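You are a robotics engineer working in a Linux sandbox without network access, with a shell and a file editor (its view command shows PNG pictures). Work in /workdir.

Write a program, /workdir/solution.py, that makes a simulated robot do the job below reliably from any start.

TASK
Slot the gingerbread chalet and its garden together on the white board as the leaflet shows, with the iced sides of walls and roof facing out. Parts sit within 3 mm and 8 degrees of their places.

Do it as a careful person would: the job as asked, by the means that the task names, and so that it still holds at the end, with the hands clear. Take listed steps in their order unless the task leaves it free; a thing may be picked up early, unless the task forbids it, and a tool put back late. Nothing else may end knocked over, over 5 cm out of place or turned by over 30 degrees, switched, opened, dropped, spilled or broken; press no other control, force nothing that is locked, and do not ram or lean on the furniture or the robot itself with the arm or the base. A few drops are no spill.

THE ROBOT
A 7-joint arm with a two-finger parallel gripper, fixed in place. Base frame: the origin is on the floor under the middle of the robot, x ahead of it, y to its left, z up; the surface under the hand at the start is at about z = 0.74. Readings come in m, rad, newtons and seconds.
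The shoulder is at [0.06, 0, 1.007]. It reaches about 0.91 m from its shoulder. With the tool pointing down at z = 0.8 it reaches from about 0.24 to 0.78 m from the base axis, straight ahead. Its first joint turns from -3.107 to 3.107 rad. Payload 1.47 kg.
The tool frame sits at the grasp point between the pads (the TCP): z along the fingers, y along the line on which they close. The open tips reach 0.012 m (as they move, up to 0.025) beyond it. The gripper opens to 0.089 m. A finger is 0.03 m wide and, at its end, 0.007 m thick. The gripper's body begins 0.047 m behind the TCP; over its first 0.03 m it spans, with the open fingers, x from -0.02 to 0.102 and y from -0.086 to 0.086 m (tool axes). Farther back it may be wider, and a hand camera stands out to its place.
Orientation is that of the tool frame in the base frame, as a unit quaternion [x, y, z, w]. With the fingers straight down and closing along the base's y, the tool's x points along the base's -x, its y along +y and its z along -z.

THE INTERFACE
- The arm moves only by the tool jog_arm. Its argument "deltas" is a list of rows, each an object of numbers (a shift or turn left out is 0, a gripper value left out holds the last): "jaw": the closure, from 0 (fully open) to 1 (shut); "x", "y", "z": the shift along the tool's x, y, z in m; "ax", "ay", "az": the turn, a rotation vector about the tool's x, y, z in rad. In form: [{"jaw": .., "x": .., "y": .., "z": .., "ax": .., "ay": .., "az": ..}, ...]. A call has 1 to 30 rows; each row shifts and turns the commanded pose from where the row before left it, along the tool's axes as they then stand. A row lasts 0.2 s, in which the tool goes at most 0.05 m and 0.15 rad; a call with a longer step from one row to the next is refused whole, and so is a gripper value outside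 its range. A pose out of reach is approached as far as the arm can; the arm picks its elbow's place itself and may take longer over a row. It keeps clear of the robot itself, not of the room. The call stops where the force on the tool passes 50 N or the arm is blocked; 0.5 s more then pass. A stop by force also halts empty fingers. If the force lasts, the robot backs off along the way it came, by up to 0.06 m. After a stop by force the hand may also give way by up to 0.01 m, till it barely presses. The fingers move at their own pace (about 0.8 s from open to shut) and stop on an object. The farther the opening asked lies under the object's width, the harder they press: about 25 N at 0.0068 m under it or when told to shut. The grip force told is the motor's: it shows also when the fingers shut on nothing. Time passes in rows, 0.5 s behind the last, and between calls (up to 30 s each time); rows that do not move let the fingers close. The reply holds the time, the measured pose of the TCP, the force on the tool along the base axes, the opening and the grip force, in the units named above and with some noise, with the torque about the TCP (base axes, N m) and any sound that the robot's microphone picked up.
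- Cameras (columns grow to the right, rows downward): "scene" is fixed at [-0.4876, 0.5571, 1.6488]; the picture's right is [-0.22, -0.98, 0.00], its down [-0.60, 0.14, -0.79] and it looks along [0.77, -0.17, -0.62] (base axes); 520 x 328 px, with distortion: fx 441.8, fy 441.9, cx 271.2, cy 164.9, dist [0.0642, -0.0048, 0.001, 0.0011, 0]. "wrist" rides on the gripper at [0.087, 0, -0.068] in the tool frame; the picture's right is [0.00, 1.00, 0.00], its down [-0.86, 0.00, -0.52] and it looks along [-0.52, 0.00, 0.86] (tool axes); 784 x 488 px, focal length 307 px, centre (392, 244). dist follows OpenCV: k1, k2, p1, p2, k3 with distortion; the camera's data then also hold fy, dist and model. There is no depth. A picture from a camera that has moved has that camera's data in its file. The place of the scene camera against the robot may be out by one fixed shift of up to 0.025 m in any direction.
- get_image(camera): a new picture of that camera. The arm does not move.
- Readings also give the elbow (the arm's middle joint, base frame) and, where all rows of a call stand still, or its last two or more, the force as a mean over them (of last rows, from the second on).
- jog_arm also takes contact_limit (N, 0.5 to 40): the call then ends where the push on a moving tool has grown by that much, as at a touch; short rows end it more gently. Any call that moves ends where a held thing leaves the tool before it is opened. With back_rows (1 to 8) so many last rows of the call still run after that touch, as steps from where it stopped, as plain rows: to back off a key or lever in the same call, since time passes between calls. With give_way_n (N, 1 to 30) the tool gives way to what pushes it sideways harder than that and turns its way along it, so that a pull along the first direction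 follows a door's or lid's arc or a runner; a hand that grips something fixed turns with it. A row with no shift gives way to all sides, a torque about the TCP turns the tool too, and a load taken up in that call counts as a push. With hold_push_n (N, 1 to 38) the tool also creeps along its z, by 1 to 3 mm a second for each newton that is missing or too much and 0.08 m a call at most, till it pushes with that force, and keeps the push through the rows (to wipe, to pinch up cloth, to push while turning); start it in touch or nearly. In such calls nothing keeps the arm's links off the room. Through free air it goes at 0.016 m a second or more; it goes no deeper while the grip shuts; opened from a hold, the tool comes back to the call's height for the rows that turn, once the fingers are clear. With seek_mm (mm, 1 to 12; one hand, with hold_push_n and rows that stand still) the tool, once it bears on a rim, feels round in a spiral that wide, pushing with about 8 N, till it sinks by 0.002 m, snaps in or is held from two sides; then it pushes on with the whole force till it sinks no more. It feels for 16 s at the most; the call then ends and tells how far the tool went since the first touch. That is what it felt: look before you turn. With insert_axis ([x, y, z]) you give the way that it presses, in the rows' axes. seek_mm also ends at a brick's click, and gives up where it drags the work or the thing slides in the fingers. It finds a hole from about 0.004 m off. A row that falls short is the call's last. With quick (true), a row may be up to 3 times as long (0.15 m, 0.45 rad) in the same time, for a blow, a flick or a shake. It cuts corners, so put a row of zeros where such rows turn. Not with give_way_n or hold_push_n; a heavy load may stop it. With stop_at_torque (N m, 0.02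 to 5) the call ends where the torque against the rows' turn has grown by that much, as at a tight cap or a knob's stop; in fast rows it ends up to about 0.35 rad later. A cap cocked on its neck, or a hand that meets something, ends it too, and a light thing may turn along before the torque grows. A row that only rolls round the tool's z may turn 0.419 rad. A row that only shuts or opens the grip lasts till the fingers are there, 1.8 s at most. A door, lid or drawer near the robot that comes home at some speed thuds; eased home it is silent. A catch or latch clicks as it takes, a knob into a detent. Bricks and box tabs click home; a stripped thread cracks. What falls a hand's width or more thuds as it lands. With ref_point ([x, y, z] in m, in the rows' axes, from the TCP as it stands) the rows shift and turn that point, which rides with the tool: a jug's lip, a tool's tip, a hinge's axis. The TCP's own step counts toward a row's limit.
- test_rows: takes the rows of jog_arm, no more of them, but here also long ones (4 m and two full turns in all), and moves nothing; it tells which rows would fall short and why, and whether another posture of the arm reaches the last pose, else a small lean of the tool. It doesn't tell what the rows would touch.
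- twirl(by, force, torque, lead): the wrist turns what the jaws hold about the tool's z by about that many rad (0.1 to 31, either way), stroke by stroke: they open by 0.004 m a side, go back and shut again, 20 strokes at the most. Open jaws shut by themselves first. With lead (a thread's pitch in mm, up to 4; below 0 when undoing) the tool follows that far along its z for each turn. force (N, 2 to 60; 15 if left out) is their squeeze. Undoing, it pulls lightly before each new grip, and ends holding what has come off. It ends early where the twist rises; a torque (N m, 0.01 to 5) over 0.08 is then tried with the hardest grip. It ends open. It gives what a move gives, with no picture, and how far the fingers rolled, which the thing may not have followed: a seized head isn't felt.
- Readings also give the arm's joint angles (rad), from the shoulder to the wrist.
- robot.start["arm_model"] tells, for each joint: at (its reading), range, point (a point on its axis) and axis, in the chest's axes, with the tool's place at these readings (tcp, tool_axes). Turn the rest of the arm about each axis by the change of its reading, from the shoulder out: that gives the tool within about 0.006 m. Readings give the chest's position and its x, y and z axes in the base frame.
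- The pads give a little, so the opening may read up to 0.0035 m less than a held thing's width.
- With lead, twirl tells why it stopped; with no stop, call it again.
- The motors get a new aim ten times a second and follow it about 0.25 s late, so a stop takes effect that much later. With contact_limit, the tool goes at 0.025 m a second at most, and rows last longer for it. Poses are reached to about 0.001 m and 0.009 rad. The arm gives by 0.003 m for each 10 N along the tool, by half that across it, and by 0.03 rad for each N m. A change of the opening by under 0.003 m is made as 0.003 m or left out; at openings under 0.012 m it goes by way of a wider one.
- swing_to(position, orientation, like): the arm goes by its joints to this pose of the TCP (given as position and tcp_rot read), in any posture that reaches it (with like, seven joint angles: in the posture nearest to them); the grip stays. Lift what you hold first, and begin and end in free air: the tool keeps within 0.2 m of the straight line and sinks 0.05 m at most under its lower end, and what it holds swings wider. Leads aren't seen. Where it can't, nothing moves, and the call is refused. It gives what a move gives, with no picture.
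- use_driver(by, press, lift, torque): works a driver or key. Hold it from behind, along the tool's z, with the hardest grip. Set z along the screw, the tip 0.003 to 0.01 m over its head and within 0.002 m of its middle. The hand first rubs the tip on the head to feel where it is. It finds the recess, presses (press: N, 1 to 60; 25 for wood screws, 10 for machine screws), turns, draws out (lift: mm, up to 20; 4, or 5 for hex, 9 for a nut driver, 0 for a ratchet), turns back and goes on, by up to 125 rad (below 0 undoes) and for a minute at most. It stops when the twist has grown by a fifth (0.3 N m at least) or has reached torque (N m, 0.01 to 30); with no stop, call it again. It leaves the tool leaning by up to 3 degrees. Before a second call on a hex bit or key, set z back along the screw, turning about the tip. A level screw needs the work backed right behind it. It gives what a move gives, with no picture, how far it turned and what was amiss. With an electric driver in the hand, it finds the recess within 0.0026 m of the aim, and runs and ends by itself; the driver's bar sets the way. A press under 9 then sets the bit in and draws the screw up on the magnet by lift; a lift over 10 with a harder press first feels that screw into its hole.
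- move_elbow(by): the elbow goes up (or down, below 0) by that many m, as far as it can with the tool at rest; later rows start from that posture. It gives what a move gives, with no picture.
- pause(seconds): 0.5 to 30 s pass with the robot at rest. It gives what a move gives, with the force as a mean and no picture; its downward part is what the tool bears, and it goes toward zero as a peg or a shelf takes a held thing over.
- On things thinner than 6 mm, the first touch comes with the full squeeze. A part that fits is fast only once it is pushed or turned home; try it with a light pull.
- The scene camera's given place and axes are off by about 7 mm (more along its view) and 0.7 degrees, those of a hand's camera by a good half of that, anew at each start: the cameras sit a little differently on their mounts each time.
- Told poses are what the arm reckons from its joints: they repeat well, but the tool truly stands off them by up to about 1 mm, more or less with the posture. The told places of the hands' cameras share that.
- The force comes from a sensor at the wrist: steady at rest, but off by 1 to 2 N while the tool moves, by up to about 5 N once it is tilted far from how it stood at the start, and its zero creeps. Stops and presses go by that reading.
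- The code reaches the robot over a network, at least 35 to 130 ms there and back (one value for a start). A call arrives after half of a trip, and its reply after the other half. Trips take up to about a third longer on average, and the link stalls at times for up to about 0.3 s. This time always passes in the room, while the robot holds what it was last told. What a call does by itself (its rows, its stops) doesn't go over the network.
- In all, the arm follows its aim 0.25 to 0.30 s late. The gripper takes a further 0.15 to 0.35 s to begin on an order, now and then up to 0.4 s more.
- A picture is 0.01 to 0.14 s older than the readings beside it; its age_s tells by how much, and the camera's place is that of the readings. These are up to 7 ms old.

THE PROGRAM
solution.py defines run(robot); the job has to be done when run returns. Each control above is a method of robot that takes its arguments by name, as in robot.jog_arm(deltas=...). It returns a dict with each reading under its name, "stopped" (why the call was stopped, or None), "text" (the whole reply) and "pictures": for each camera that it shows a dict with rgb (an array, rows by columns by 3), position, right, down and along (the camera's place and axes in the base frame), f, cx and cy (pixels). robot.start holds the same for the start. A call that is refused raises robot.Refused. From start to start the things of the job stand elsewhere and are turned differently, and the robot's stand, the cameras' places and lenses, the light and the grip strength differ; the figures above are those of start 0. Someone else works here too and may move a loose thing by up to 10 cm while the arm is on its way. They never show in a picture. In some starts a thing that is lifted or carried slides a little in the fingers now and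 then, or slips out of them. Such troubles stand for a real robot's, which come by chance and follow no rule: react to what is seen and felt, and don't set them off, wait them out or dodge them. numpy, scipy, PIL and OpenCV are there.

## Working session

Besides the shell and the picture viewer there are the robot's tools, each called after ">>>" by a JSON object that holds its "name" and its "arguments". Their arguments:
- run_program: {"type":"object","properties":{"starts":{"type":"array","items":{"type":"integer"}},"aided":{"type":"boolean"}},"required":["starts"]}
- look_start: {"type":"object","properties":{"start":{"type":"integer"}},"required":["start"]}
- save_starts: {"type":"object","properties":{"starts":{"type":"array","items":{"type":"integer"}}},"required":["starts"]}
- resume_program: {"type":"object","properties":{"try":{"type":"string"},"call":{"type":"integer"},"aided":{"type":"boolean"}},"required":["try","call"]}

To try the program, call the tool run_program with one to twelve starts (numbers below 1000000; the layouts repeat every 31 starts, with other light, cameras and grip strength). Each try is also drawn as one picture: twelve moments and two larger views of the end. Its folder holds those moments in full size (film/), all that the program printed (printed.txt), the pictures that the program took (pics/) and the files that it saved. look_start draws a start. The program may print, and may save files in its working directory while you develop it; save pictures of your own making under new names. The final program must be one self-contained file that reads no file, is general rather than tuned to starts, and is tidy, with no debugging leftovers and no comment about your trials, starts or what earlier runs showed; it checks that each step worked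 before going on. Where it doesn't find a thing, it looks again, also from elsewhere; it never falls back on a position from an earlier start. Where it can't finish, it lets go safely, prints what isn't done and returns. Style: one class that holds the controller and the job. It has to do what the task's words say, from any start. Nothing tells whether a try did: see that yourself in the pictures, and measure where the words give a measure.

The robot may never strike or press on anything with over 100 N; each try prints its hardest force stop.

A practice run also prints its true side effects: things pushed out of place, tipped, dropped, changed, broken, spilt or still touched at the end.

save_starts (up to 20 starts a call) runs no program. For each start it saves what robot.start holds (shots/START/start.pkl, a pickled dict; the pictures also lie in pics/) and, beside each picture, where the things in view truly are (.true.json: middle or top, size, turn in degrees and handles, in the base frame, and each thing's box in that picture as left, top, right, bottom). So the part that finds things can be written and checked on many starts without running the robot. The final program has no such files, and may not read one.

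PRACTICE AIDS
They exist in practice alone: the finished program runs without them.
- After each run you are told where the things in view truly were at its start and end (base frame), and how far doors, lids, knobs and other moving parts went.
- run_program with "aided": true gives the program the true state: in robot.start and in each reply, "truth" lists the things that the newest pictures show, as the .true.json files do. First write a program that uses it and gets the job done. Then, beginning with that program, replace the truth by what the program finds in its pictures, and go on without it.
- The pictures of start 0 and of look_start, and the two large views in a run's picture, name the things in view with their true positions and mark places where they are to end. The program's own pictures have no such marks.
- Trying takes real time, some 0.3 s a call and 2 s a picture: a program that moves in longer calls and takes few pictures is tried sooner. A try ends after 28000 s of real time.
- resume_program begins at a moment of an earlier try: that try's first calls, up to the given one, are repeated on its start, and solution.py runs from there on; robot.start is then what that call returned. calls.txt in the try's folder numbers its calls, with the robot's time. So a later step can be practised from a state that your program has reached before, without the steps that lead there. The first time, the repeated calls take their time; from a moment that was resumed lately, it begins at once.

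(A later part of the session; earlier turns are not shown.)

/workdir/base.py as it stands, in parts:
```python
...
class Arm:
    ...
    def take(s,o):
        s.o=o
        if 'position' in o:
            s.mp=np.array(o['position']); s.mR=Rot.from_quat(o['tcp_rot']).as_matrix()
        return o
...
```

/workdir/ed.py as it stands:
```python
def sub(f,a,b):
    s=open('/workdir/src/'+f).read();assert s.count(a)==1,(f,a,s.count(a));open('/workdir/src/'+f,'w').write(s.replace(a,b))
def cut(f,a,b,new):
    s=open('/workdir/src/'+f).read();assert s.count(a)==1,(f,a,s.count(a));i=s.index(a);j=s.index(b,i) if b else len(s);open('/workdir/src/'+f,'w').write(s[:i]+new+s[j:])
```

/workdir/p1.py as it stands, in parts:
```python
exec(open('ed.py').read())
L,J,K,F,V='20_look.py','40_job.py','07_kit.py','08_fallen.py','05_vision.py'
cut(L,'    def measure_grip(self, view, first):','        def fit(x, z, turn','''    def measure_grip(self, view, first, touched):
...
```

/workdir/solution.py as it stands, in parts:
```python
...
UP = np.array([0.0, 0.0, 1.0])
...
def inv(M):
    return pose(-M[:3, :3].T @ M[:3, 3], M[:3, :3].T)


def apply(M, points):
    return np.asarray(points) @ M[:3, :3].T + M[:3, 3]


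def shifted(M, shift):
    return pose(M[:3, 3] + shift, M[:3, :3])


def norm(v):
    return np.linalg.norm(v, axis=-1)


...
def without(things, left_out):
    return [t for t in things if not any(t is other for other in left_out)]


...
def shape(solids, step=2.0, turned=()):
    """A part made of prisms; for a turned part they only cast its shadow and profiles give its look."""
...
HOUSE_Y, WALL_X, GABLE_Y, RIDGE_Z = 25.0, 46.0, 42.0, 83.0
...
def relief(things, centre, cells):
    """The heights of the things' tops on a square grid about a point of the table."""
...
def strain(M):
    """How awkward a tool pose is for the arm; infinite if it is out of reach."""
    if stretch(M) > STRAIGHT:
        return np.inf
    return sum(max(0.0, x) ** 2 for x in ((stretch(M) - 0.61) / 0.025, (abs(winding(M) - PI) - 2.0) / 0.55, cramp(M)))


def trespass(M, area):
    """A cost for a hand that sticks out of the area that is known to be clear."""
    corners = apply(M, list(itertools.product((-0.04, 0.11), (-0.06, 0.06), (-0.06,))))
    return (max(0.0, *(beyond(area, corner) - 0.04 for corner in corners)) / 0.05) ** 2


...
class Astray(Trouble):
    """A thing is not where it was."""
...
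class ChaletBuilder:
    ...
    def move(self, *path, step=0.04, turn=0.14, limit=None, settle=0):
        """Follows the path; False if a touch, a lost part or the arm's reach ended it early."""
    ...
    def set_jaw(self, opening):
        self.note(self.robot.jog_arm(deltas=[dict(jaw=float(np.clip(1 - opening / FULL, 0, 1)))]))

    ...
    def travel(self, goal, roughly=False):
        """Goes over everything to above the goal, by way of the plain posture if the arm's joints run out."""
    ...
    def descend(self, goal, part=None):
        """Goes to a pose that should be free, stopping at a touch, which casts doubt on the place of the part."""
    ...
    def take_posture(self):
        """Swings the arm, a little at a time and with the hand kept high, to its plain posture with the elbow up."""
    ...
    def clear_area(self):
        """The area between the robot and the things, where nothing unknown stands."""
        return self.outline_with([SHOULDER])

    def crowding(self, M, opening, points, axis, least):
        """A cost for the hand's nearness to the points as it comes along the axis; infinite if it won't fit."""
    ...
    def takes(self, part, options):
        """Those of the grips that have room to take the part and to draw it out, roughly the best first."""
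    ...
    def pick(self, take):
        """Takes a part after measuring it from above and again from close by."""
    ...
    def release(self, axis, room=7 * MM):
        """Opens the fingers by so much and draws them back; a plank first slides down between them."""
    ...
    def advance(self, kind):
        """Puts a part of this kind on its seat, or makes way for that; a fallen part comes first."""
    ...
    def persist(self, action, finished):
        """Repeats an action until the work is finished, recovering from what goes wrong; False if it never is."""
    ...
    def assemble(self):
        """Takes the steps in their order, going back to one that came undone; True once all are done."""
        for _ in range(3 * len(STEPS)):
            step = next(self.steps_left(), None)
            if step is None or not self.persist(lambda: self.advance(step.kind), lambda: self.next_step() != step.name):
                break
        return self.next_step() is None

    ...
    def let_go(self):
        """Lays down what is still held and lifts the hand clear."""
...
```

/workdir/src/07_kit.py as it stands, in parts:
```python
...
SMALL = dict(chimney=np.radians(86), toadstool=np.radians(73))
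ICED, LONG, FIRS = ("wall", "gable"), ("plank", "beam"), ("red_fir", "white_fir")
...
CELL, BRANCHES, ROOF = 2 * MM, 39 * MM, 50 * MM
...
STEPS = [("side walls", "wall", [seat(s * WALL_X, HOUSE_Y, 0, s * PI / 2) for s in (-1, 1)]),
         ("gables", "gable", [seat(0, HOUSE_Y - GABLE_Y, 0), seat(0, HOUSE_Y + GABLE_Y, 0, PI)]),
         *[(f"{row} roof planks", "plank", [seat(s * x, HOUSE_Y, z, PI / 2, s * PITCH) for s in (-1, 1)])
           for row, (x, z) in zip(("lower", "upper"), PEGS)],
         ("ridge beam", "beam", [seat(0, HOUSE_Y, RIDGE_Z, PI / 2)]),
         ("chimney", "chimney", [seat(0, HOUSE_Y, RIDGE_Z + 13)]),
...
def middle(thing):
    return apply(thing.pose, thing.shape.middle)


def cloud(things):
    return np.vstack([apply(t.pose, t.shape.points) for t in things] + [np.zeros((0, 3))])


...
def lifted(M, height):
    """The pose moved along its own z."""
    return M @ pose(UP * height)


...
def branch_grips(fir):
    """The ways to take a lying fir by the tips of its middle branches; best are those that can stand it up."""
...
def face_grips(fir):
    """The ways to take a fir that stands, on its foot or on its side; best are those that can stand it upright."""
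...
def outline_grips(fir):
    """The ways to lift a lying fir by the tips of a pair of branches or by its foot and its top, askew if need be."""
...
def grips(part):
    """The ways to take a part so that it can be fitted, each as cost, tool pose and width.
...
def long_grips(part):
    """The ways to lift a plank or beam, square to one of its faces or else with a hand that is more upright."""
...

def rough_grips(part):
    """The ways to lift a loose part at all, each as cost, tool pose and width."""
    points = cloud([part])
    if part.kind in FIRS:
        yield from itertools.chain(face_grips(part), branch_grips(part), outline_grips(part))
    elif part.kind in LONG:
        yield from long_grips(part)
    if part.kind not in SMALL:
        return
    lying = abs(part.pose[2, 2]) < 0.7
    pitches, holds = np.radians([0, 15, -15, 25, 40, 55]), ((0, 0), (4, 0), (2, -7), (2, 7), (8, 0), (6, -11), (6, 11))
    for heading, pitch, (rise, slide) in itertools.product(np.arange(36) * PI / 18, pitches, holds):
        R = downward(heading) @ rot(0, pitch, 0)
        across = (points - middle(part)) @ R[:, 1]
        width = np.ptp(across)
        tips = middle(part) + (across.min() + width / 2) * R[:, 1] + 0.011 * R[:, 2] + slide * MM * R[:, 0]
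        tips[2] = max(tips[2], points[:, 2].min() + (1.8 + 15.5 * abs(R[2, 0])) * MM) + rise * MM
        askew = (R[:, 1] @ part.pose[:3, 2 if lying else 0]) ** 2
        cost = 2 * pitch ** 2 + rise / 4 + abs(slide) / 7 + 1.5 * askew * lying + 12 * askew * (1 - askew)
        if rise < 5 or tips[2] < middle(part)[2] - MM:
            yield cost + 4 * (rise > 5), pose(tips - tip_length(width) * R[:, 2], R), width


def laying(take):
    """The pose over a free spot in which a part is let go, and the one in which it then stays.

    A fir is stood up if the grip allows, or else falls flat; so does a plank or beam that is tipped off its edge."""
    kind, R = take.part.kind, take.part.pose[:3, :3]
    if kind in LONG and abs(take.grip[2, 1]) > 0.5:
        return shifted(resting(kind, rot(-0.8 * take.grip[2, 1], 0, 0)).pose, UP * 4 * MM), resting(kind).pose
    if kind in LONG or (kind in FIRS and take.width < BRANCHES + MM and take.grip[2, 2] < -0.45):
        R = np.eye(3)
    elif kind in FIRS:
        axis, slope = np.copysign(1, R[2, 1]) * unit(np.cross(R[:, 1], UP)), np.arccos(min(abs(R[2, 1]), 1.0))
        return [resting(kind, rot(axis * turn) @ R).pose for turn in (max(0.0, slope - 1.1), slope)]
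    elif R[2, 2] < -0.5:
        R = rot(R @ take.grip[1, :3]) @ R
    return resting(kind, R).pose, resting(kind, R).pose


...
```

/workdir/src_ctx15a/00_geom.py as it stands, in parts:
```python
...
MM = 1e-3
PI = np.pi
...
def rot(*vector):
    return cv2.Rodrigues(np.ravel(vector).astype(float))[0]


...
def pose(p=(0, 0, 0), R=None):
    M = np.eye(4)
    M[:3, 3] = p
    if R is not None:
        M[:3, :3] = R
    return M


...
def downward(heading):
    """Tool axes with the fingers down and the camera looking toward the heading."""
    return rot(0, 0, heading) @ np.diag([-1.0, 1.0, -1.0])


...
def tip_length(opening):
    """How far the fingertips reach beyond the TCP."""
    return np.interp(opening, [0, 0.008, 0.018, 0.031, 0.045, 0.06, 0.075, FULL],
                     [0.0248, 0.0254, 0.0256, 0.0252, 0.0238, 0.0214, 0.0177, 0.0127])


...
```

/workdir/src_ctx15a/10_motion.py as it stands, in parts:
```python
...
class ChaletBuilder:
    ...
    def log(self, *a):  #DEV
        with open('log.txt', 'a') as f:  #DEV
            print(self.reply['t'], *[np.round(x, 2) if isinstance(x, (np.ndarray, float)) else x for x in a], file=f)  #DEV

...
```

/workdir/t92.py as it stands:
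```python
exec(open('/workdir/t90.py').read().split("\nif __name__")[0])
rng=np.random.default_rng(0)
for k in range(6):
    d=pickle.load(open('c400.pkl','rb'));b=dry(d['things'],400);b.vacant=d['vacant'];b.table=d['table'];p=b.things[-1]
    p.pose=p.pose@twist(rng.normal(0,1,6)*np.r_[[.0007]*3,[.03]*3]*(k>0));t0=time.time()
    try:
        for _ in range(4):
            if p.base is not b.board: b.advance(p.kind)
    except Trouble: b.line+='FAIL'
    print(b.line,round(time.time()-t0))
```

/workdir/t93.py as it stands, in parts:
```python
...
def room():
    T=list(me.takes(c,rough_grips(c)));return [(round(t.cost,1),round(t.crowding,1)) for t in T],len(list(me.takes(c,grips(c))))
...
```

```bash
cd /workdir && export OMP_NUM_THREADS=1 OPENBLAS_NUM_THREADS=1; python3 - <<'EOF'
from ed import *
cut('07_kit.py','def rough_grips(part):','def laying(take):','''def small_grips(part):
    """The ways to lift the chimney or the toadstool however it lies; in a tight spot a shallow hold has to do."""
    points, centre, lying = cloud([part]), middle(part), abs(part.pose[2, 2]) < 0.7
    deep = itertools.product(np.radians([0, 15, -15, 25, 40, 55]), [(11, 0, 0), (11, 4, 0), (11, 2, -7), (11, 2, 7)])
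    shallow = itertools.product(np.radians([0, 15, -15, 28, -28, 40, 55]), [(4, 0, 0), (4, 0, -10), (4, 0, 10)])
    for heading, (pitch, (depth, rise, slide)) in itertools.product(np.arange(36) * PI / 18, [*deep, *shallow]):
        R = downward(heading) @ rot(0, pitch, 0)
        across = (points - centre) @ R[:, 1]
        width = np.ptp(across)
        tips = centre + R @ [slide * MM, across.min() + width / 2, depth * MM]
        tips[2] = max(tips[2], points[:, 2].min() + (1.8 + 15.5 * abs(R[2, 0])) * MM) + rise * MM
        askew = (R[:, 1] @ part.pose[:3, 2 if lying else 0]) ** 2
        cost = 2 * pitch ** 2 + rise / 4 + abs(slide) / 7 + 1.5 * askew * lying + 12 * askew * (1 - askew)
        yield cost + 0.7 * (11 - depth), pose(tips - tip_length(width) * R[:, 2], R), width


def rough_grips(part):
    """The ways to lift a loose part at all, each as cost, tool pose and width."""
    if part.kind in FIRS:
        return itertools.chain(face_grips(part), branch_grips(part), outline_grips(part))
    return long_grips(part) if part.kind in LONG else small_grips(part) if part.kind in SMALL else ()


''')
EOF
(python3 t92.py > o1.txt 2>&1 & python3 t90.py '[17,29,37,40,44,45,50,51,72,76,86,92,94]' > o2.txt 2>&1; wait); cat o1.txt o2.txt; cat resume.sh exp.sh e23.py e16.py; ls runs/057_start212 | grep state | tail -5
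```

```text
400: STOP:ch 2.6+2.0/w30/p40 laid47 hand40 PARK:ch 8.0/p56 ch 0.0  12
400: STOP:ch 5.4+1.9/w30/p40 laid45 hand40 PARK:ch 8.1/p56 ch 0.0  14
400: STOP:ch 2.6+2.0/w30/p40 laid46 hand40 PARK:ch 8.0/p56 ch 0.0  10
400: STOP:ch 2.5+1.9/w29/p40 laid48 hand40 PARK:ch 8.0/p56 ch 0.0  14
400: STOP:ch 2.7+2.2/w30/p40 laid46 hand40 PARK:ch 8.1/p56 ch 0.0  13
400: STOP:ch 2.6+1.6/w30/p40 laid48 hand40 PARK:ch 8.0/p56 ch 0.0  15
17 L0 ch [  56. -133.   -1.] up0.61 | ch 5.6/p46/slant  [0s]
29 L2 ch [ 80. -28.  19.] up-1.00 | FAIL [12s]
37 L5 ch [147.  21.  -2.] up0.56 | PARK:ch 10.7/p13 ch 0.0  [0s]
40 L5 ch [71. 31. 19.] up-1.00 | FAIL [3s]
44 L5 to [ 53. -53.  10.] up0.30 | STOP:to 22.1+1.7/w27/p28/slant laid72 hand28 to 4.3/p63  [17s]
45 L5 to [-128.  149.   11.] up-0.58 | STOP:to 5.1+1.3/w25/p15 laid176 hand72 to 5.5/p63  [7s]
50 L10 ch [-79. 113.  -1.] up0.57 | STOP:ch 10.9+1.1/w37/p28 laid55 hand28 PARK:ch 7.9/p56 ch 0.0  [15s]
51 L10 ch [ 38. 112.   6.] up0.46 | STOP:ch 10.7+0.0/w41/p28/slant laid63 hand28 PARK:ch 7.8/p56 ch 0.0  [21s]
72 L19 ch [ 33. 169.  21.] up0.60 | ch 4.6/p53/slant  [0s]
76 L19 ch [-46. -64.   9.] up0.06 | STOP:ch 12.5+0.4/w25/p15 laid87 hand15 PARK:ch 8.4/p56 ch 0.0  [18s]
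86 L23 ch [ 72. 116.  -7.] up0.06 | FAIL [13s]
92 L23 to [  87. -108.    2.] up0.84 | STOP:to 37.5+2.2/w25/p40 laid33 hand40 PARK:to 8.7/p53 to 3.9/p10  [40s]
94 L23 to [ 20. -47.  10.] up0.31 | STOP:to 23.0+0.4/w38/p28/slant laid72 hand28 to 6.0/p63  [13s]
#!/bin/bash
# ./resume.sh RUN T [epilogue.py] : solution.py = src + state of that run's checkpoint at time T; prints the call number
cd /workdir
python3 - "$@" <<'PY'
import sys,glob,base64,zlib,pickle
run,T=sys.argv[1],float(sys.argv[2])
d=f'runs/{run}'
f=min(glob.glob(d+'/state*.pkl'),key=lambda f:abs(float(f.split('state')[1][:-4])-T));t=float(f.split('state')[1][:-4])
st=pickle.load(open(f,'rb'))
for th in st['things']+[x for g in st['missing'] for x in g]+[x for x in [st['origin']] if x]: th.shape=None
blob=base64.b64encode(zlib.compress(pickle.dumps(st))).decode()
calls=[l.split() for l in open(d+'/calls.txt')]
calls=[c for c in calls if c[0].isdigit()]
k=min(range(len(calls)),key=lambda i:abs(float(calls[i][1])-t))
while k+1<len(calls) and calls[k+1][3]=='get_image' and 0: k+=1
src=''.join(open(x).read() for x in sorted(glob.glob('src/*.py')))
src+=f'''

def restored(robot):
    import pickle,zlib,base64
    b=ChaletBuilder.__new__(ChaletBuilder);b.__dict__.update(pickle.loads(zlib.decompress(base64.b64decode("{blob}"))));b.robot=robot
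    for t in b.things+[x for g in b.missing for x in g]: t.shape=SHAPES[t.kind];t.__dict__.setdefault('faintness',0.0)
    b.__dict__.setdefault('doubt',1e-6);b.__dict__.setdefault('vacant',[]);b.__dict__.setdefault('blocked',[])
    b.rest();b.aim=b.tool.copy()
    return b
def run(robot):
    restored(robot).assemble()
'''
if len(sys.argv)>3: src+=open(sys.argv[3]).read()
open('solution.py','w').write(src)
print(d,f,'call',calls[k])
PY
#!/bin/bash
cd /workdir; cat src/*.py $1 > solution.py; python3 -c "import ast;ast.parse(open('solution.py').read())"

def run(robot):
    b=restored(robot)
    b.things=[t for t in b.things if t.kind!='chimney']
    p=[t for t in b.things if t.kind=='beam'][0];p.base=p.seat=None;p.pose=pose([.6,.42,.74])
    b.recover(Astray(p))
    print(b.persist(lambda:b.advance('beam'),lambda:p.base is b.board));b.let_go()


class Tester(ChaletBuilder):
    """Opens the fingers on the way, to practise the recovery."""
    DROPS = dict(plank=(0, 2), beam=(0,), chimney=(0,), red_fir=(0,), white_fir=(1,), toadstool=(0,))

    def carry(self, plan):
        if not hasattr(self, 'done_drops'):
            self.done_drops = []
            self.rng = np.random.default_rng(int(self.board.pose[0, 3] * 1e6))
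        kind = plan.take.part.kind
        key = (kind, sum(t.kind == kind and t.base is self.board for t in self.things))
        self.to_drop = plan.base is self.board and key[1] in self.DROPS.get(kind, ()) and key not in self.done_drops and key
        return super().carry(plan)

    def travel(self, goal, roughly=False):
        if self.held is not None and getattr(self, 'to_drop', None):
            self.done_drops.append(self.to_drop)
            self.to_drop = None
            path = self.route(goal, self.safe_height(goal))
            k = int(self.rng.integers(0, len(path)))
            self.move(*path[:k + 1])
            width = self.opening
            self.set_jaw(width + 0.006)
            self.set_jaw(width - 0.002)
            self.log('DROP', self.held.kind, k, len(path), self.tool[:3, 3])
            raise Trouble('test drop')
        return super().travel(goal, roughly)

    def sweep(self):
        self.sweeps = getattr(self, 'sweeps', 0) + bool(self.missing)
        if self.sweeps < 3:
            super().sweep()

    def assemble(self):
        left = []
        for name, kind, seats in STEPS:
            self.sweeps = 0
            if not self.persist(lambda: self.advance(kind),
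                                lambda: not any(place is other for place in seats for other in self.open_seats(kind))):
                left.append(name)
                self.log('GAVEUP', name)
                self.missing = []
                if kind in LONG:
                    self.skip = ('plank', 'beam', 'chimney')
                if kind == 'red_fir':
                    self.skip = ('white_fir',)
        return left

    def open_seats(self, kind):
        return [] if kind in getattr(self, 'skip', ()) else super().open_seats(kind)


def run(robot):
    Tester(robot).build()
state01494.5.pkl
state01591.6.pkl
state01680.5.pkl
state01738.9.pkl
state01756.9.pkl
```

```bash
cd /workdir && export OMP_NUM_THREADS=1 OPENBLAS_NUM_THREADS=1; python3 - <<'EOF'
from ed import *
sub('07_kit.py',"""        R = rot(R @ take.grip[1, :3]) @ R
""","""        R = rot(np.copysign(1, 0.3 - R[2] @ take.grip[0, :3]) * R @ take.grip[1, :3]) @ R
""")
sub('07_kit.py','''so does a plank or beam that is tipped off its edge."""''','''so does a plank or beam that is tipped off its edge.
    A small part that stands on its head is tipped over, the way that leaves the hand more room."""''')
EOF
python3 t90.py '[7,39,40,41,45]'; cat > e27.py <<'EOF'


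from scipy.spatial import cKDTree
def fall(b,p,rng):
    others=without(b.things,[p]);low=[t for t in others if cloud([t])[:,2].max()<.775];high=cKDTree(cloud(without(others,low)))
    pts=(p.shape.points-p.shape.middle)[::2]
    while True:
        a,r=rng.uniform(0,2*PI),rng.uniform(.09,.18)
        c=apply(b.board.pose,[r*np.cos(a),HOUSE_Y*MM+r*np.sin(a),0]);c[2]=b.table
        H=relief(low,c,40)
        if np.ptp(H[36:45,36:45])<.01: continue
        def height(xy,R):
            q=pts@R.T;i=np.clip(np.round((q[:,:2]+xy)/CELL).astype(int)+40,0,80);return (H[i[:,0],i[:,1]]-q[:,2]).max()
        R=Rotation.random(random_state=rng).as_matrix();xy=np.zeros(2);h=height(xy,R)
        for k in range(500):
            w=rng.normal(0,.04,3)*[1,1,.2];R2=rot(w)@R;xy2=xy+np.cross(w,UP)[:2]*.012*rng.uniform(-1,1);h2=height(xy2,R2)
            if h2<h-.12*norm(w)*.012: R,xy,h=R2,xy2,h2
        M=pose(np.r_[c[:2]+xy,h]-R@p.shape.middle,R)
        if .4<R[2,2]<.85 and high.query(apply(M,p.shape.points))[0].min()>.004: return M
def spoil(b,p,rng):
    T=[t for t in b.takes(p,grips(p)) if t.cost+t.crowding<5][:60]
    pts=cloud(without(b.things,[p]))
    for _ in range(200):
        M=fall(b,p,rng);near=pts[norm(pts-M[:3,3])<.2]
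        for up in (2,6):
            for t in T:
                put=shifted(M,UP*up*MM)@inv(t.grip)
                if put[2,2]<-.7 and strain(put)+trespass(put,b.clear_area())<1 and b.crowding(put,t.width+.007,near,-put[:3,2],1.5*MM)<np.inf:
                    b.pick(t);b.travel(lifted(put,-.06));b.descend(lifted(put,-.06));b.move(put,step=.01,limit=3);b.release(-put[:3,2]);p.pose=M
                    b.log('SPOILT',apply(inv(b.board.pose),middle(p))*1000,M[2,:3],up);return
all_small=small_grips
def run(robot):
    global small_grips
    STEPS[:]=STEPS[:6]
    b=ChaletBuilder(robot);b.take_posture();b.set_jaw(.012)
    print(b.persist(b.survey,lambda:b.surveyed) and b.assemble())
    rng=np.random.default_rng(int(b.board.pose[0,3]*1e3))
    for k in range(5):
        p=[t for t in b.things if t.kind=='chimney'][0]
        small_grips=(lambda part:[(c-4,M,w) for i,(c,M,w) in enumerate(all_small(part)) if i%45>=24]) if k%2 else all_small
        try: spoil(b,p,rng);tr=Astray(p)
        except Trouble as e: tr=e
        def first(done=[]):
            raise tr
        n=[0]
        def act():
            n[0]+=1
            if n[0]==1: raise tr
            b.advance('chimney')
        ok=b.persist(act,lambda:n[0]>0 and p.base is b.board)
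        print('cycle',k,ok,b.reply['t']);b.log('CYCLE',k,ok)
        if not ok: break
    b.let_go()
EOF
./exp.sh e27.py
```

```text
7 L28 ch [-168.   -5.   22.] up-0.93 | STOP:ch 0.0+0.0/w28 laid125 hand57 STOP:ch 0.0+0.0/w21 laid86 hand0 PARK:ch 7.9/p56 ch 0.0  [17s]
39 L5 ch [-83.  77.  19.] up-1.00 | STOP:ch 1.2+0.8/w21/p40/slant laid123 hand17 STOP:ch 0.0+0.0/w21 laid86 hand0 PARK:ch 7.9/p56 ch 0.0  [22s]
40 L5 ch [71. 31. 19.] up-1.00 | STOP:ch 2.7+0.2/w23/p40/slant laid123 hand17 STOP:ch 0.0+0.0/w21 laid86 hand0 PARK:ch 7.9/p56 ch 0.0  [21s]
41 L5 ch [ 91. -99.  19.] up-1.00 | STOP:ch 0.3+0.0/w24 laid122 hand57 PARK:ch 9.8/p36 ch 0.0  [7s]
45 L5 to [-128.  149.   11.] up-0.58 | STOP:to 5.1+1.3/w25/p15 laid176 hand72 to 5.5/p63  [5s]
```

>>> {"name": "run_program", "arguments": {"starts": [400,382], "aided": true}}

```text
start 400: the program ran to its end; ended at 2022 s after 1233 calls; force stops 0; side effects: none; picture: runs/059_start400/film.png
truly, at the start (base frame, m): gingerbread board middle [0.427, 0.068, 0.748], turned -94.0 degrees; gingerbread side wall middle [0.327, 0.3, 0.783], turned -82.0 degrees; gingerbread gable middle [0.416, 0.313, 0.798], turned -82.0 degrees; gingerbread side wall middle [0.371, 0.306, 0.783], turned -82.0 degrees; gingerbread gable middle [0.46, 0.319, 0.798], turned -82.0 degrees; gingerbread roof plank middle [0.272, -0.084, 0.744], turned 10.0 degrees; gingerbread roof plank middle [0.303, -0.269, 0.744], turned -162.0 degrees; gingerbread roof plank middle [0.391, -0.182, 0.744], turned -9.0 degrees; gingerbread roof plank middle [0.554, -0.14, 0.744], turned 91.0 degrees; sugar ridge beam middle [0.705, -0.167, 0.746], turned -82.0 degrees; red-dotted fir half middle [0.601, 0.336, 0.789],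 turned -88.0 degrees; white-dotted fir half middle [0.604, 0.266, 0.784], turned -88.0 degrees; red-dotted fir half middle [0.607, 0.196, 0.789], turned -88.0 degrees; white-dotted fir half middle [0.609, 0.127, 0.784], turned -88.0 degrees; gingerbread chimney middle [0.395, -0.232, 0.767], turned -105.0 degrees; marzipan toadstool middle [0.507, -0.187, 0.759], turned 60.0 degrees
truly, at the end (base frame, m): gingerbread board middle [0.426, 0.068, 0.748], turned -94.0 degrees; gingerbread side wall middle [0.455, 0.112, 0.777], turned 177.0 degrees; gingerbread gable middle [0.41, 0.069, 0.802], turned -94.0 degrees; gingerbread side wall middle [0.449, 0.021, 0.777], turned -4.0 degrees; gingerbread gable middle [0.494, 0.064, 0.802], turned 86.0 degrees; gingerbread roof plank middle [0.455, 0.122, 0.819], turned 86.0 degrees; gingerbread roof plank middle [0.454, 0.094, 0.834], turned -94.0 degrees; gingerbread roof plank middle [0.45, 0.04, 0.834], turned -94.0 degrees; gingerbread roof plank middle [0.448, 0.011, 0.819], turned 86.0 degrees; sugar ridge beam middle [0.452, 0.066, 0.845], turned -94.0 degrees; red-dotted fir half middle [0.601, 0.336, 0.789], turned -88.0 degrees; white-dotted fir half middle [0.604, 0.266, 0.784], turned -88.0 degrees; red-dotted fir half middle [0.607, 0.196, 0.789], turned -88.0 degrees; white-dotted fir half middle [0.609, 0.127, 0.784], turned -88.0 degrees; gingerbread chimney middle [0.416, 0.313, 0.772], turned -82.0 degrees; marzipan toadstool middle [0.507, -0.187, 0.759], turned 60.0 degrees
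True
the chimney is not where it was
the chimney is not where it was
no chimney is in sight
no chimney is in sight
cycle 0 False 2016.0

start 382: the program ran to its end; ended at 2369 s after 1619 calls; force stops 0; side effects: none; picture: runs/059_start382/film.png
truly, at the start (base frame, m): gingerbread board middle [0.394, 0.306, 0.748], turned -43.0 degrees; gingerbread side wall middle [0.139, 0.368, 0.783], turned -36.0 degrees; gingerbread gable middle [0.192, 0.44, 0.798], turned -36.0 degrees; gingerbread side wall middle [0.166, 0.404, 0.783], turned -36.0 degrees; gingerbread gable middle [0.219, 0.477, 0.798], turned -36.0 degrees; gingerbread roof plank middle [0.309, 0.158, 0.744], turned -129.0 degrees; gingerbread roof plank middle [0.498, 0.015, 0.744], turned 19.0 degrees; gingerbread roof plank middle [0.563, 0.082, 0.744], turned 38.0 degrees; gingerbread roof plank middle [0.614, 0.162, 0.744], turned 34.0 degrees; sugar ridge beam middle [0.644, 0.239, 0.746], turned 48.0 degrees; red-dotted fir half middle [0.36, 0.564, 0.789], turned -47.0 degrees; white-dotted fir half middle [0.408, 0.513, 0.784], turned -47.0 degrees; red-dotted fir half middle [0.456, 0.462, 0.789], turned -47.0 degrees; white-dotted fir half middle [0.505, 0.411, 0.784], turned -47.0 degrees; gingerbread chimney middle [0.704, 0.254, 0.759], turned -160.0 degrees; marzipan toadstool middle [0.364, 0.139, 0.759], turned 173.0 degrees
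truly, at the end (base frame, m): gingerbread board middle [0.394, 0.306, 0.748], turned -43.0 degrees; gingerbread side wall middle [0.445, 0.294, 0.777], turned 47.0 degrees; gingerbread gable middle [0.383, 0.294, 0.802], turned -43.0 degrees; gingerbread side wall middle [0.378, 0.356, 0.777], turned -133.0 degrees; gingerbread gable middle [0.44, 0.356, 0.802], turned 137.0 degrees; gingerbread roof plank middle [0.432, 0.306, 0.834], turned -43.0 degrees; gingerbread roof plank middle [0.453, 0.287, 0.819], turned -43.0 degrees; gingerbread roof plank middle [0.392, 0.343, 0.834], turned -43.0 degrees; gingerbread roof plank middle [0.371, 0.362, 0.819], turned -43.0 degrees; sugar ridge beam middle [0.412, 0.325, 0.845], turned -43.0 degrees; red-dotted fir half middle [0.36, 0.564, 0.789], turned -47.0 degrees; white-dotted fir half middle [0.408, 0.513, 0.784], turned -47.0 degrees; red-dotted fir half middle [0.456, 0.462, 0.789], turned -47.0 degrees; white-dotted fir half middle [0.505, 0.411, 0.784], turned -47.0 degrees; gingerbread chimney middle [0.413, 0.325, 0.862], turned 47.0 degrees; marzipan toadstool middle [0.14, 0.367, 0.772], turned 136.0 degrees
the plank is not where it was
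True
the chimney is not where it was
cycle 0 True 1391.5
the chimney is not where it was
cycle 1 True 1729.7
the chimney is not where it was
cycle 2 True 1880.5
the chimney is not where it was
cycle 3 True 2224.8
the chimney is not where it was
cycle 4 True 2366.9
```

```bash
cd /workdir; cat lg.sh; grep -v "creep\|view \|swung\|clasp" runs/059_start400/log.txt | awk '/SPOILT/{f=1} f' | cut -c1-200 | head -70
```

```text
#!/bin/bash
# lg.sh RUN T0 T1 [pattern]
f=/workdir/runs/$1/log.txt
awk -v a=$2 -v b=$3 '$1>=a && $1<=b' $f | grep -E "${4:-.}" | sed -E 's/np\.float64//g; s/ +/ /g; s/\[ /[/g' | cut -c1-${W:-150}
994.1 SPOILT [ 69.03 177.41  19.81] [ 0.77 -0.38  0.52] 2
994.1 TROUBLE the chimney is not where it was
1013.0   face down False 1.3942978
1013.0   confirm chimney 1.06 [ 0.6  -0.03  0.76] [-0.89 -0.02  0.46] err [-0.6 -4.8 -1.9] tilt 119 yaw 91.0 None
1013.0 TURNOVER None
1013.0 STOPOVER (np.float64(0.05076171113234121), 0.0, np.float64(0.02095640372359653), array([0., 0., 1.]), array([ 0.27541307, -0.07708696,  0.74728031]))
1043.3 track chimney [ 3.400e-01  7.000e-02 -2.000e-02  2.200e-01 -2.300e-01 -4.558e+01] 104 0.77 0.77 True
1043.3   pick err [-0.6 -4.5 -1.9] tilt 119 yaw 91.0
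1047.8 track chimney [  0.06   0.07  -0.02   0.11  -0.28 -12.3 ] 199 0.52 0.65 True
1047.8   pick err [-0.7 -4.4 -1.9] tilt 119 yaw 91.0
1108.6   face down False 1.3942978
1108.6   confirm chimney 1.3 [ 0.26 -0.1   0.75] [-1.    0.    0.07] err [-0.7 -1.1 -0.6] tilt 86 yaw 57.0 None
1108.6 PLAN chimney 9.51 0.0 [ 0.01  0.    0.04 -0.   -2.27 -0.  ] wall_rack
1133.8 track chimney [-0.01  0.02 -0.01 -0.02 -0.05  3.73] 105 0.98 0.96 True
1133.8   pick err [-0.7 -1.1 -0.6] tilt 86 yaw 57.0
1138.8 track chimney [ 0.24  0.17 -0.02 -0.08  0.01  3.04] 208 0.64 0.9 True
1138.8   pick err [-0.7 -0.8 -0.6] tilt 86 yaw 57.0
1161.3 grip [ 0.41  0.16 -0.4   1.28  4.26  0.76] 69 0.96 0.9 0.08
1161.3 track wall_rack [-0.46  0.6   0.   -3.    1.03  3.97] 130 0.94 0.89 True
1161.3   held err [ 0.7 -0.   0.2] tilt 0 yaw -82.0 board ? to go [ -0.3    0.22 130.51   5.5   -3.53  -5.84]
1166.4 grip [ 0.01 -0.19 -0.25 -0.13  4.17 -0.24] 72 0.91 0.94 0.04
1166.4 track wall_rack [-0.03  0.46 -0.51 -3.11 -0.45 -3.78] 258 0.85 0.78 True
1166.4   held err [1.  0.3 0.4] tilt 1 yaw -82.0 board ? to go [ 0.21 -0.53 28.31  2.39  5.06  6.28]
1184.4 grip [ 0.03 -0.06 -0.35 -0.13 29.17 -0.  ] 65 0.81 0.84 0.05
1184.4 track wall_rack [ 2.42  0.75 -0.25 -1.4  -4.01 -1.99] 225 0.9 0.91 True
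1184.4   held err [0.9 0.2 0.5] tilt 1 yaw -82.0 board ? to go [-3.24 -0.23  0.64  3.24 32.29  4.16]
1184.4   DOWN chimney [0. 0. 0.] 0.64 short 0.0
1205.6   face down False 1.3942978
1205.6   confirm chimney 1.31 [0.42 0.31 0.77] [0. 0. 1.] err [ 0.  -0.5 -0.1] tilt 0 yaw -82.0 wall_rack
1205.6 PLAN chimney 0.0 0.0 [-0.    0.    0.04  2.22  2.22  0.  ] board
1229.3 track wall_rack [-1.92 -2.07 -0.34 -1.9   1.32  2.18] 435 0.77 0.74 True
1229.3   pick err [-2.3  1.1 -0.5] tilt 0 yaw -82.0
1233.2 track wall_rack [ 1.04 -0.14 -0.38 -3.37 17.65 -4.47] 814 0.56 0.63 False
1233.2 track wall_rack [ 1.01 -0.13 -0.34 -3.1  17.4  -4.5 ] 814 0.56 0.64 False
1233.2 TROUBLE the chimney is not where it was
1251.9   confirm wall_rack 0.47 [0.42 0.29 0.75] [0. 0. 1.] ? None
1290.9 search wall_rack 0.47 [0.42 0.29 0.75]
1305.9 POSTURE [ 0.67 -0.2   0.    1.96  0.    1.39 -0.01]
1312.6   confirm wall_rack 0.52 [0.42 0.29 0.75] [0.   0.01 1.  ] ? None
1366.7 POSTURE [ 1.2  -0.2   0.04  1.96  0.    1.39 -0.01]
1372.0 search wall_rack 0.56 [0.42 0.29 0.75]
1389.3   confirm wall_rack 0.52 [0.42 0.29 0.75] [0.   0.01 1.  ] ? None
1405.4 POSTURE [-1.14 -0.2  -0.04  1.96 -0.01  1.39  0.01]
1430.6   confirm wall_rack 0.0 None None None None
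1450.6   confirm wall_rack 0.0 None None None None
1470.6   confirm wall_rack 0.12 [0.59 0.08 0.75] [ 0. -0.  1.] ? None
1490.7   confirm wall_rack 0.09 [0.43 0.28 0.75] [ 0. -0.  1.] ? None
1528.4 search wall_rack 0.44 [0.42 0.29 0.75]
1543.5 POSTURE [ 0.67 -0.2   0.01  1.96  0.    1.39 -0.  ]
1550.2   confirm wall_rack 0.52 [0.42 0.29 0.75] [-0.    0.01  1.  ] ? None
1588.7 search wall_rack 0.36 [0.44 0.32 0.75]
1605.5   confirm wall_rack 0.5 [0.44 0.32 0.75] [-0.01 -0.    1.  ] ? None
1622.2 POSTURE [ 1.2  -0.2   0.04  1.96  0.01  1.39 -0.01]
1627.5 search wall_rack 0.65 [0.42 0.29 0.75]
1645.3   confirm wall_rack 0.55 [0.42 0.29 0.75] [0.   0.01 1.  ] ? None
1664.1 POSTURE [-1.15 -0.2  -0.03  1.96 -0.01  1.39  0.01]
1690.4   confirm wall_rack 0.0 None None None None
1710.5   confirm wall_rack 0.0 None None None None
1731.3   confirm wall_rack 0.06 [0.52 0.09 0.75] [-0. -0.  1.] ? None
1752.1   confirm wall_rack 0.09 [0.43 0.28 0.75] [-0.  0.  1.] ? None
1752.1 TROUBLE no chimney is in sight
1794.2 search wall_rack 0.44 [0.42 0.29 0.75]
1809.3 POSTURE [ 0.66 -0.2   0.01  1.96 -0.    1.39  0.  ]
1816.1   confirm wall_rack 0.54 [0.42 0.29 0.75] [0.   0.01 1.  ] ? None
1855.0 search wall_rack 0.37 [0.44 0.32 0.75]
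1871.5   confirm wall_rack 0.56 [0.42 0.29 0.75] [-0.    0.01  1.  ] ? None
1888.1 POSTURE [ 1.21 -0.2   0.04  1.96  0.    1.39 -0.  ]
1893.5 search wall_rack 0.6 [0.42 0.29 0.75]
1911.7   confirm wall_rack 0.53 [0.44 0.32 0.75] [-0.01 -0.01  1.  ] ? None
1929.5 POSTURE [-1.15 -0.2  -0.03  1.96 -0.01  1.39  0.  ]
```

```bash
cd /workdir && grep "SPOILT\|STOPOVER\|PLAN\|TROUBLE\|CYCLE\|confirm\|clasp" runs/059_start382/log.txt | awk '/SPOILT/{f=1} f' | sed 's/np.float64//g' | cut -c1-150 | grep -v "clasp.* [01]\.[0-9]* \["
```

```text
1076.4 SPOILT [-162.63   30.08   17.37] [-0.74  0.11  0.66] 2
1076.4 TROUBLE the chimney is not where it was
1099.4   confirm chimney 1.26 [0.3  0.44 0.75] [-1.    0.    0.07] err [ 0.1  0.  -0.3] tilt 86 yaw 164.0 None
1099.4 STOPOVER ((0.0698833895522124), 0.0, (0.02116830191240077), array([0., 0., 1.]), array([0.30236014, 0.16558691, 0.74878188]))
1151.1 clasp 20.7 2.3 [ 0.8  -0.61  0.25]
1205.8   confirm chimney 1.34 [0.31 0.16 0.75] [-1.   -0.    0.07] err [-0.  -0.5 -0.5] tilt 86 yaw 129.0 None
1205.8 PLAN chimney 8.03 0.0 [ 0.01  0.    0.04 -0.   -2.62 -0.  ] wall_rack
1247.8 clasp 20.7 2.2 [ 0.64 -0.21  0.71]
1313.5   confirm chimney 1.36 [0.22 0.48 0.77] [-0. -0.  1.] err [-0.1 -0.5  0.2] tilt 0 yaw -36.0 wall_rack
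1313.5 PLAN chimney 0.0 0.0 [ 0.    0.    0.04  2.22 -2.22  0.  ] board
1359.5 clasp 20.4 2.3 [ 0.54 -0.15  0.28]
1391.5 CYCLE 0 True
1409.0 clasp 20.7 2.0 [ 0.69 -0.19  0.83]
1424.7 SPOILT [-119.4    94.75   14.01] [-0.   -0.63  0.78] 6
1424.7 TROUBLE the chimney is not where it was
1444.1   confirm chimney 1.33 [0.36 0.45 0.77] [-1.   -0.    0.07] err [ 0.1 -0.5 -0.2] tilt 86 yaw 55.0 None
1444.1 STOPOVER ((2.512438866221415), 0.0, (0.03889087629002986), array([0., 0., 1.]), array([0.31618985, 0.15316592, 0.74885654]))
1563.6   confirm chimney 1.25 [0.31 0.16 0.75] [-1.    0.    0.07] err [-0.1 -0.8 -0.2] tilt 86 yaw -34.0 None
1563.6 PLAN chimney 7.81 0.0 [ 0.01  0.    0.04 -0.   -2.62 -0.  ] wall_rack
1610.0 clasp 20.7 2.4 [ 0.59  0.41 -0.42]
1657.0   confirm chimney 1.32 [0.19 0.44 0.77] [ 0. -0.  1.] err [-0.2 -0.5  0.3] tilt 0 yaw -36.0 wall_rack
1657.0 PLAN chimney 0.0 0.0 [ 0.    0.    0.04  2.22 -2.22 -0.  ] board
1698.6 clasp 20.4 2.2 [0.93 0.04 0.3 ]
1729.7 CYCLE 1 True
1751.4 clasp 20.4 2.7 [1.05 0.2  0.5 ]
1767.8 SPOILT [-139.25  -39.84   14.56] [-0.6  -0.08  0.8 ] 2
1767.8 TROUBLE the chimney is not where it was
1789.9   confirm chimney 1.33 [0.26 0.38 0.77] [-0.94  0.13  0.32] err [ 0.1 -0.2  0.4] tilt 72 yaw 47.0 None
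1789.9 PLAN chimney 4.0 0.0 [ 0.    0.    0.04  0.   -2.79 -0.  ] board
1846.2 clasp 20.4 2.5 [ 0.68  0.52 -0.51]
1880.5 CYCLE 2 True
1902.4 clasp 20.7 2.2 [ 0.91 -0.12  0.03]
1919.0 SPOILT [-128.07  -29.18   12.28] [-0.01  0.66  0.75] 2
1919.0 TROUBLE the chimney is not where it was
1941.8   confirm chimney 1.35 [0.29 0.37 0.77] [-1.    0.    0.07] err [ 0.2 -0.8 -0.1] tilt 86 yaw -21.0 None
1941.8 STOPOVER ((0.9142582936657142), 0.0, (0.02062647943526718), array([0., 0., 1.]), array([0.30320444, 0.16612166, 0.74878743]))
1983.8 clasp 20.0 12.0 [0.46 0.15 0.25]
1989.7 clasp 20.7 2.3 [0.49 0.15 0.23]
2047.1   confirm chimney 1.36 [0.31 0.16 0.75] [-1.   -0.    0.07] err [-0.4 -0.1 -0.3] tilt 86 yaw -62.0 None
2047.1 PLAN chimney 7.82 0.0 [ 0.01 -0.    0.04  0.   -2.62  0.  ] wall_rack
2085.4 clasp 20.7 2.3 [0.12 0.63 0.84]
2148.5   confirm chimney 1.33 [0.19 0.44 0.77] [ 0. -0.  1.] err [-0.1 -0.2  0.5] tilt 0 yaw 144.0 wall_rack
2148.5 PLAN chimney 0.0 0.0 [ 0.    0.    0.04 -3.14  0.   -0.  ] board
2183.4 clasp 20.4 2.6 [0.76 0.16 0.62]
2224.8 CYCLE 3 True
2247.7 clasp 20.4 2.0 [ 0.68 -0.23  0.29]
2265.7 SPOILT [142.19 -38.06   0.79] [-0.6 -0.   0.8] 2
2265.7 TROUBLE the chimney is not where it was
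2283.8   confirm chimney 1.3 [0.47 0.18 0.76] [-0.66 -0.13  0.74] err [-0.2  0.1  0.5] tilt 42 yaw -126.0 None
2283.8 PLAN chimney 4.35 0.0 [ 0.   -0.    0.04  0.   -2.79 -0.  ] board
2334.1 clasp 20.7 2.5 [0.25 0.29 0.1 ]
2366.9 CYCLE 4 True
```

```bash
cd /workdir && sed -n 150,326p src/05_vision.py; sed -n 60,90p dev.py; ./lg.sh 059_start400 1180 1255 "view"
```

```text
def read_colours(view, white):
    """Notes how much each pixel looks like each of the materials."""
    def ramp(x, low, high):
        return np.clip((x - low) / (high - low), 0, 1)

    rgb = cv2.GaussianBlur(view.smooth, (0, 0), 0.7)
    a, b = np.moveaxis(chroma(rgb) - white, 2, 0)
    view.looks = np.dstack([ramp(a + b, 0.8, 1.1) * ramp(b, 0.22, 0.42),
                            ramp(a + b, 0.3, 0.14) * ramp(rgb.mean(2), 45, 80),
                            ramp(b - a, 0.45, 0.85),
                            ramp(a - b, 0.35, 0.65) * ramp(rgb[..., 0], 35, 65),
                            ramp(a + b, 0.42, 0.55) * ramp(a + b, 1.05, 0.85)]).astype(np.float32)
    view.looks[~view.seen] = -1
    return view


def discounting(view, things):
    """The view with no say on a colour wherever one of the things accounts for that colour."""
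    looks = view.looks.copy()
    for thing in things:
        uv, depth = project(view, apply(thing.pose, thing.shape.edges[:, 0]))
        if depth.min() > 0.02:
            covered = cv2.fillConvexPoly(np.zeros(looks.shape[:2], np.uint8), cv2.convexHull(uv.astype(np.int32)), 1)
            covered = cv2.dilate(covered, np.ones((4, 4), np.uint8)) > 0
            for colour in set(thing.shape.face_colours):
                looks[covered, colour] = -1
    return Record(**dict(vars(view), looks=looks))


def spread_out(rows, count):
    """So many of the rows, taken evenly from all of them."""
    return rows[(np.arange(min(count, len(rows))) * 0.6180339887 % 1 * len(rows)).astype(int)]


def probes(things, count, margin):
    """Points that should show a material's colour, and points just off the edges that should not."""
    inner, outer = [], []
    for t in things:
        R, f, e = t.pose[:3, :3].T, t.shape.faces, t.shape.edges[t.shape.outer]
        inner.append(np.c_[apply(t.pose, f[:, 0]), f[:, 1] @ R, f[:, 1] @ R, t.shape.face_colours])
        halo = e[:, 0] + margin * unit(e[:, 2] + e[:, 3])
        outer.append(np.c_[apply(t.pose, halo), e[:, 2] @ R, e[:, 3] @ R, t.shape.edge_colours[t.shape.outer]])
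    inner, outer = np.vstack(inner), np.vstack(outer)
    return spread_out(inner[inner[:, 5] > -0.5], count), spread_out(outer, count)


def colour_score(samples, frames, views, hiding=None):
    """How well the colours in the views agree with the probes, for each of many frames."""
    totals = np.zeros((2, 2, len(frames)))
    for view in views:
        relative = (inv(view.camera) @ frames).astype(np.float32)
        eyes = -np.einsum("kij,ki->kj", relative[:, :3, :3], relative[:, :3, 3])
        for total, rows, is_halo in zip(totals, samples, (False, True)):
            q = relative[:, :3, :3] @ rows[:, :3].T.astype(np.float32) + relative[:, :3, 3:]
            uv = np.moveaxis(view.f * q[:, :2] / np.maximum(q[:, 2:], 1e-3), 1, 2) + view.centre
            front = [eyes @ n.T > (rows[:, :3] * n).sum(1) for n in (rows[:, 3:6], rows[:, 6:9])]
            colours = rows[:, 9].astype(int)
            value = pixels(view.looks, uv, colours)
            used = (front[0] != front[1] if is_halo else front[0]) & (value >= 0)
            if hiding is not None:
                used[0] &= in_sight(view, apply(frames[0], rows[:, :3] + 0.2 * MM * rows[:, 3:6]), hiding[is_halo])
            weight = used * np.array([1, 0.5, 1, 1, 0.2])[colours]
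            total += (weight * value).sum(1), weight.sum(1)
    (shown, inner), (spilt, outer) = totals
    doubt = 0.08 * len(samples[0])
    return shown / (inner + doubt) - (spilt + 0.25 * doubt) / (outer + 0.5 * doubt)


def colour_scores(samples, frames, views, hiding=None):
    batches = (frames[k:k + 3000] for k in range(0, len(frames), 3000))
    return np.concatenate([colour_score(samples, batch, views, hiding) for batch in batches])


def level_frames(places, yaws):
    frames = np.tile(np.eye(4), (len(places), len(yaws), 1, 1))
    frames[..., :3, :3] = Rotation.from_rotvec(np.outer(yaws, UP)).as_matrix()
    frames[..., :3, 3] = places[:, None]
    return frames.reshape(-1, 4, 4)


def grid_around(centre, radius, step):
    span = np.arange(-radius, radius + step / 2, step)
    return centre + np.stack(np.meshgrid(span, span, [0.0]), -1)[:, :, 0]


def seeds(thing, views, centre, radius, step):
    """Places over which the views show a patch of the thing's colours that is not much wider than the thing."""
    places = grid_around(centre, radius, step)
    points = apply(thing.pose, thing.shape.points)
    lift = UP * (points[:, 2].max() - min(np.ptp(points[:, 2]) / 2, 8 * MM))
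    wide = int((np.sort(np.ptp(points, axis=0))[1] * 1.4 + 12 * MM) / step) | 1
    colours = [RED] if RED in thing.shape.face_colours else list(set(thing.shape.face_colours))
    votes, count = 0.0, 0.5
    for view in views:
        value = pixels(view.looks, project(view, places + lift)[0])[..., colours]
        patch = cv2.morphologyEx(np.maximum(value, 0), cv2.MORPH_TOPHAT, np.ones((wide, wide), np.uint8))
        votes = votes + cv2.blur(np.atleast_3d(patch).max(2), (3, 3))
        count = count + (value >= 0).all(2)
    share = (votes / count * (norm((places - SHOULDER)[..., :2]) < 0.91) * (norm(places - centre) < radius)).ravel()
    return places.reshape(-1, 3)[np.argsort(-share)[:min(2000, int((share > 0.2).sum()))]]


def colour_search(things, views, centre, radius, step, turns, keep):
    """Likely level frames for things that are given in such a frame, the best first."""
    anchor = apply(things[0].pose, things[0].shape.middle)
    if len(things) > 1 and radius < 0.2:
        anchor, places = things[-1].pose[:3, 3], grid_around(centre, radius, step).reshape(-1, 3)
        places = places[norm(places - centre) < radius]
    else:
        places = seeds(things[0], views, centre, radius, step)
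    if not len(places):
        return []
    centring = pose(anchor * [-1, -1, 0])
    samples = probes(moved(things, centring), 70, 1.3 * step)
    turn_step = min(1.3 * step / norm(samples[1][:, :2]).max(), PI / 8)
    frames = level_frames(places, np.arange(0, 2 * PI / turns, turn_step))
    score = colour_scores(samples, frames, views)
    nudges = level_frames(grid_around(np.zeros(3), step, step / 2).reshape(-1, 3), np.linspace(-1, 1, 5) * turn_step)
    samples, found = probes(moved(things, centring), 200, step), []
    while len(found) < keep and score.max() > 0.12:
        best = frames[score.argmax()]
        near = best @ nudges
        found.append(near[colour_score(samples, near, views).argmax()] @ centring)
        angle = np.arctan2(frames[:, 1, 0], frames[:, 0, 0]) - np.arctan2(best[1, 0], best[0, 0])
        score[(norm(frames[:, :2, 3] - best[:2, 3]) < max(3 * step, 0.35 * things[0].shape.radius))
              & (np.abs(wrap(angle * turns)) < turns * 0.5)] = 0
    return found


def merit(things, views, others, fit):
    """Edges and colours taken together: about 0.5 or more for a thing that is really there.

    A rack may have much the colour of the table; then its edges alone speak for it."""
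    if things[-1].kind == "board":
        things, others = things[-1:], list(things[:-1]) + list(others)
    hiding = [list(things) + list(others), list(others)]
    margin = 3.5 * np.median([project(v, things[0].pose[:3, 3])[1] / v.f for v in views])
    score = fit.support * colour_score(probes(things, 250, max(margin, 3 * MM)), np.eye(4)[None], views, hiding)[0]
    return max(score, fit.support + fit.crosswise - 1) if things[-1].kind in RACKS else score


def colour_share(thing, views, others):
    """How much of what the views show of a thing has the colours that it should have."""
    points, normals = np.moveaxis(thing.shape.faces, 1, 0)
    points, normals = apply(thing.pose, points + 0.2 * MM * normals), normals @ thing.pose[:3, :3].T
    looks = []
    for view in views:
        shown = ((unit(view.camera[:3, 3] - points) * normals).sum(1) > 0.2) & in_sight(view, points, [thing] + others)
        looks += list(pixels(view.looks, project(view, points[shown])[0], thing.shape.face_colours[shown]))
    return sum(looks) / max(len(looks), 1)


def thing_of(kind, M, base=None, seat=None):
    """A thing at a pose; base is the rack or board that it is slotted into, at its seat."""
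    return Record(kind=kind, shape=SHAPES[kind], pose=M, base=base, seat=seat, face_down=False, faintness=0.0)


def resting(kind, R=np.eye(3)):
    """The part turned like that, with its middle over the origin and its lowest point at height zero."""
    shift = -R @ SHAPES[kind].middle
    shift[2] = -(SHAPES[kind].points @ R[2]).min()
    return thing_of(kind, pose(shift, R))


def detect(layout, views, centre, radius, others, keep, loose_height=1.5 * MM):
    """Where the things of the layout, which keep together, may stand: (merit, frame), the best first."""
    step = np.clip(layout[0].shape.radius / 9, 4 * MM, 12 * MM)
    turns = 2 if layout[0].kind in ("plank", "beam", "board") and len(layout) == 1 else 1
    if layout[0].kind in ("chimney", "toadstool") and layout[0].pose[2, 2] > 0.99:
        turns = 4 if layout[0].kind == "chimney" else 16
    views, found = [discounting(view, others) for view in views], []
    for frame in colour_search(layout, views, centre, radius, step, turns, keep):
        things = moved(layout, frame)
        fit = fit_edges(things, frame, views, [step, step, loose_height, 0.004, 0.004, 0.1],
                        [step, step / 2, 1.5 * MM], others)
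        found.append((merit(moved(things, fit.change), views, others, fit), fit.frame))
    return sorted(found, key=lambda entry: -entry[0])
    v=read_colours(make_view(d,d['camera'],d['tool'],d['opening']),d['white'])
    th=[]
    for kind,M,held,base in d['things']:
        t=thing_of(kind,M);t.held=held;t.basekind=base;th.append(t)
    return d,v,th
def show(run,ks,s=2,crop=None,cols=2,model=True,gain=1.3):
    ims=[]
    for k in ks:
        d,v,th=load(run,k);im=overlay(v,th if model else [],s,gain,mask=False)
        if crop: im=im[int(crop[1]*s):int(crop[3]*s),int(crop[0]*s):int(crop[2]*s)]
        ims.append(im)
    mont(ims,cols,'/workdir/v/a.png',1,labels=list(ks))
1184.4 view 106
1194.7 view 107
1198.7 view 108
1201.0 view 109
1205.6 view 110
1229.3 view 111
1233.2 view 112
1241.2 view 113
1245.0 view 114
1247.2 view 115
1251.9 view 116
```

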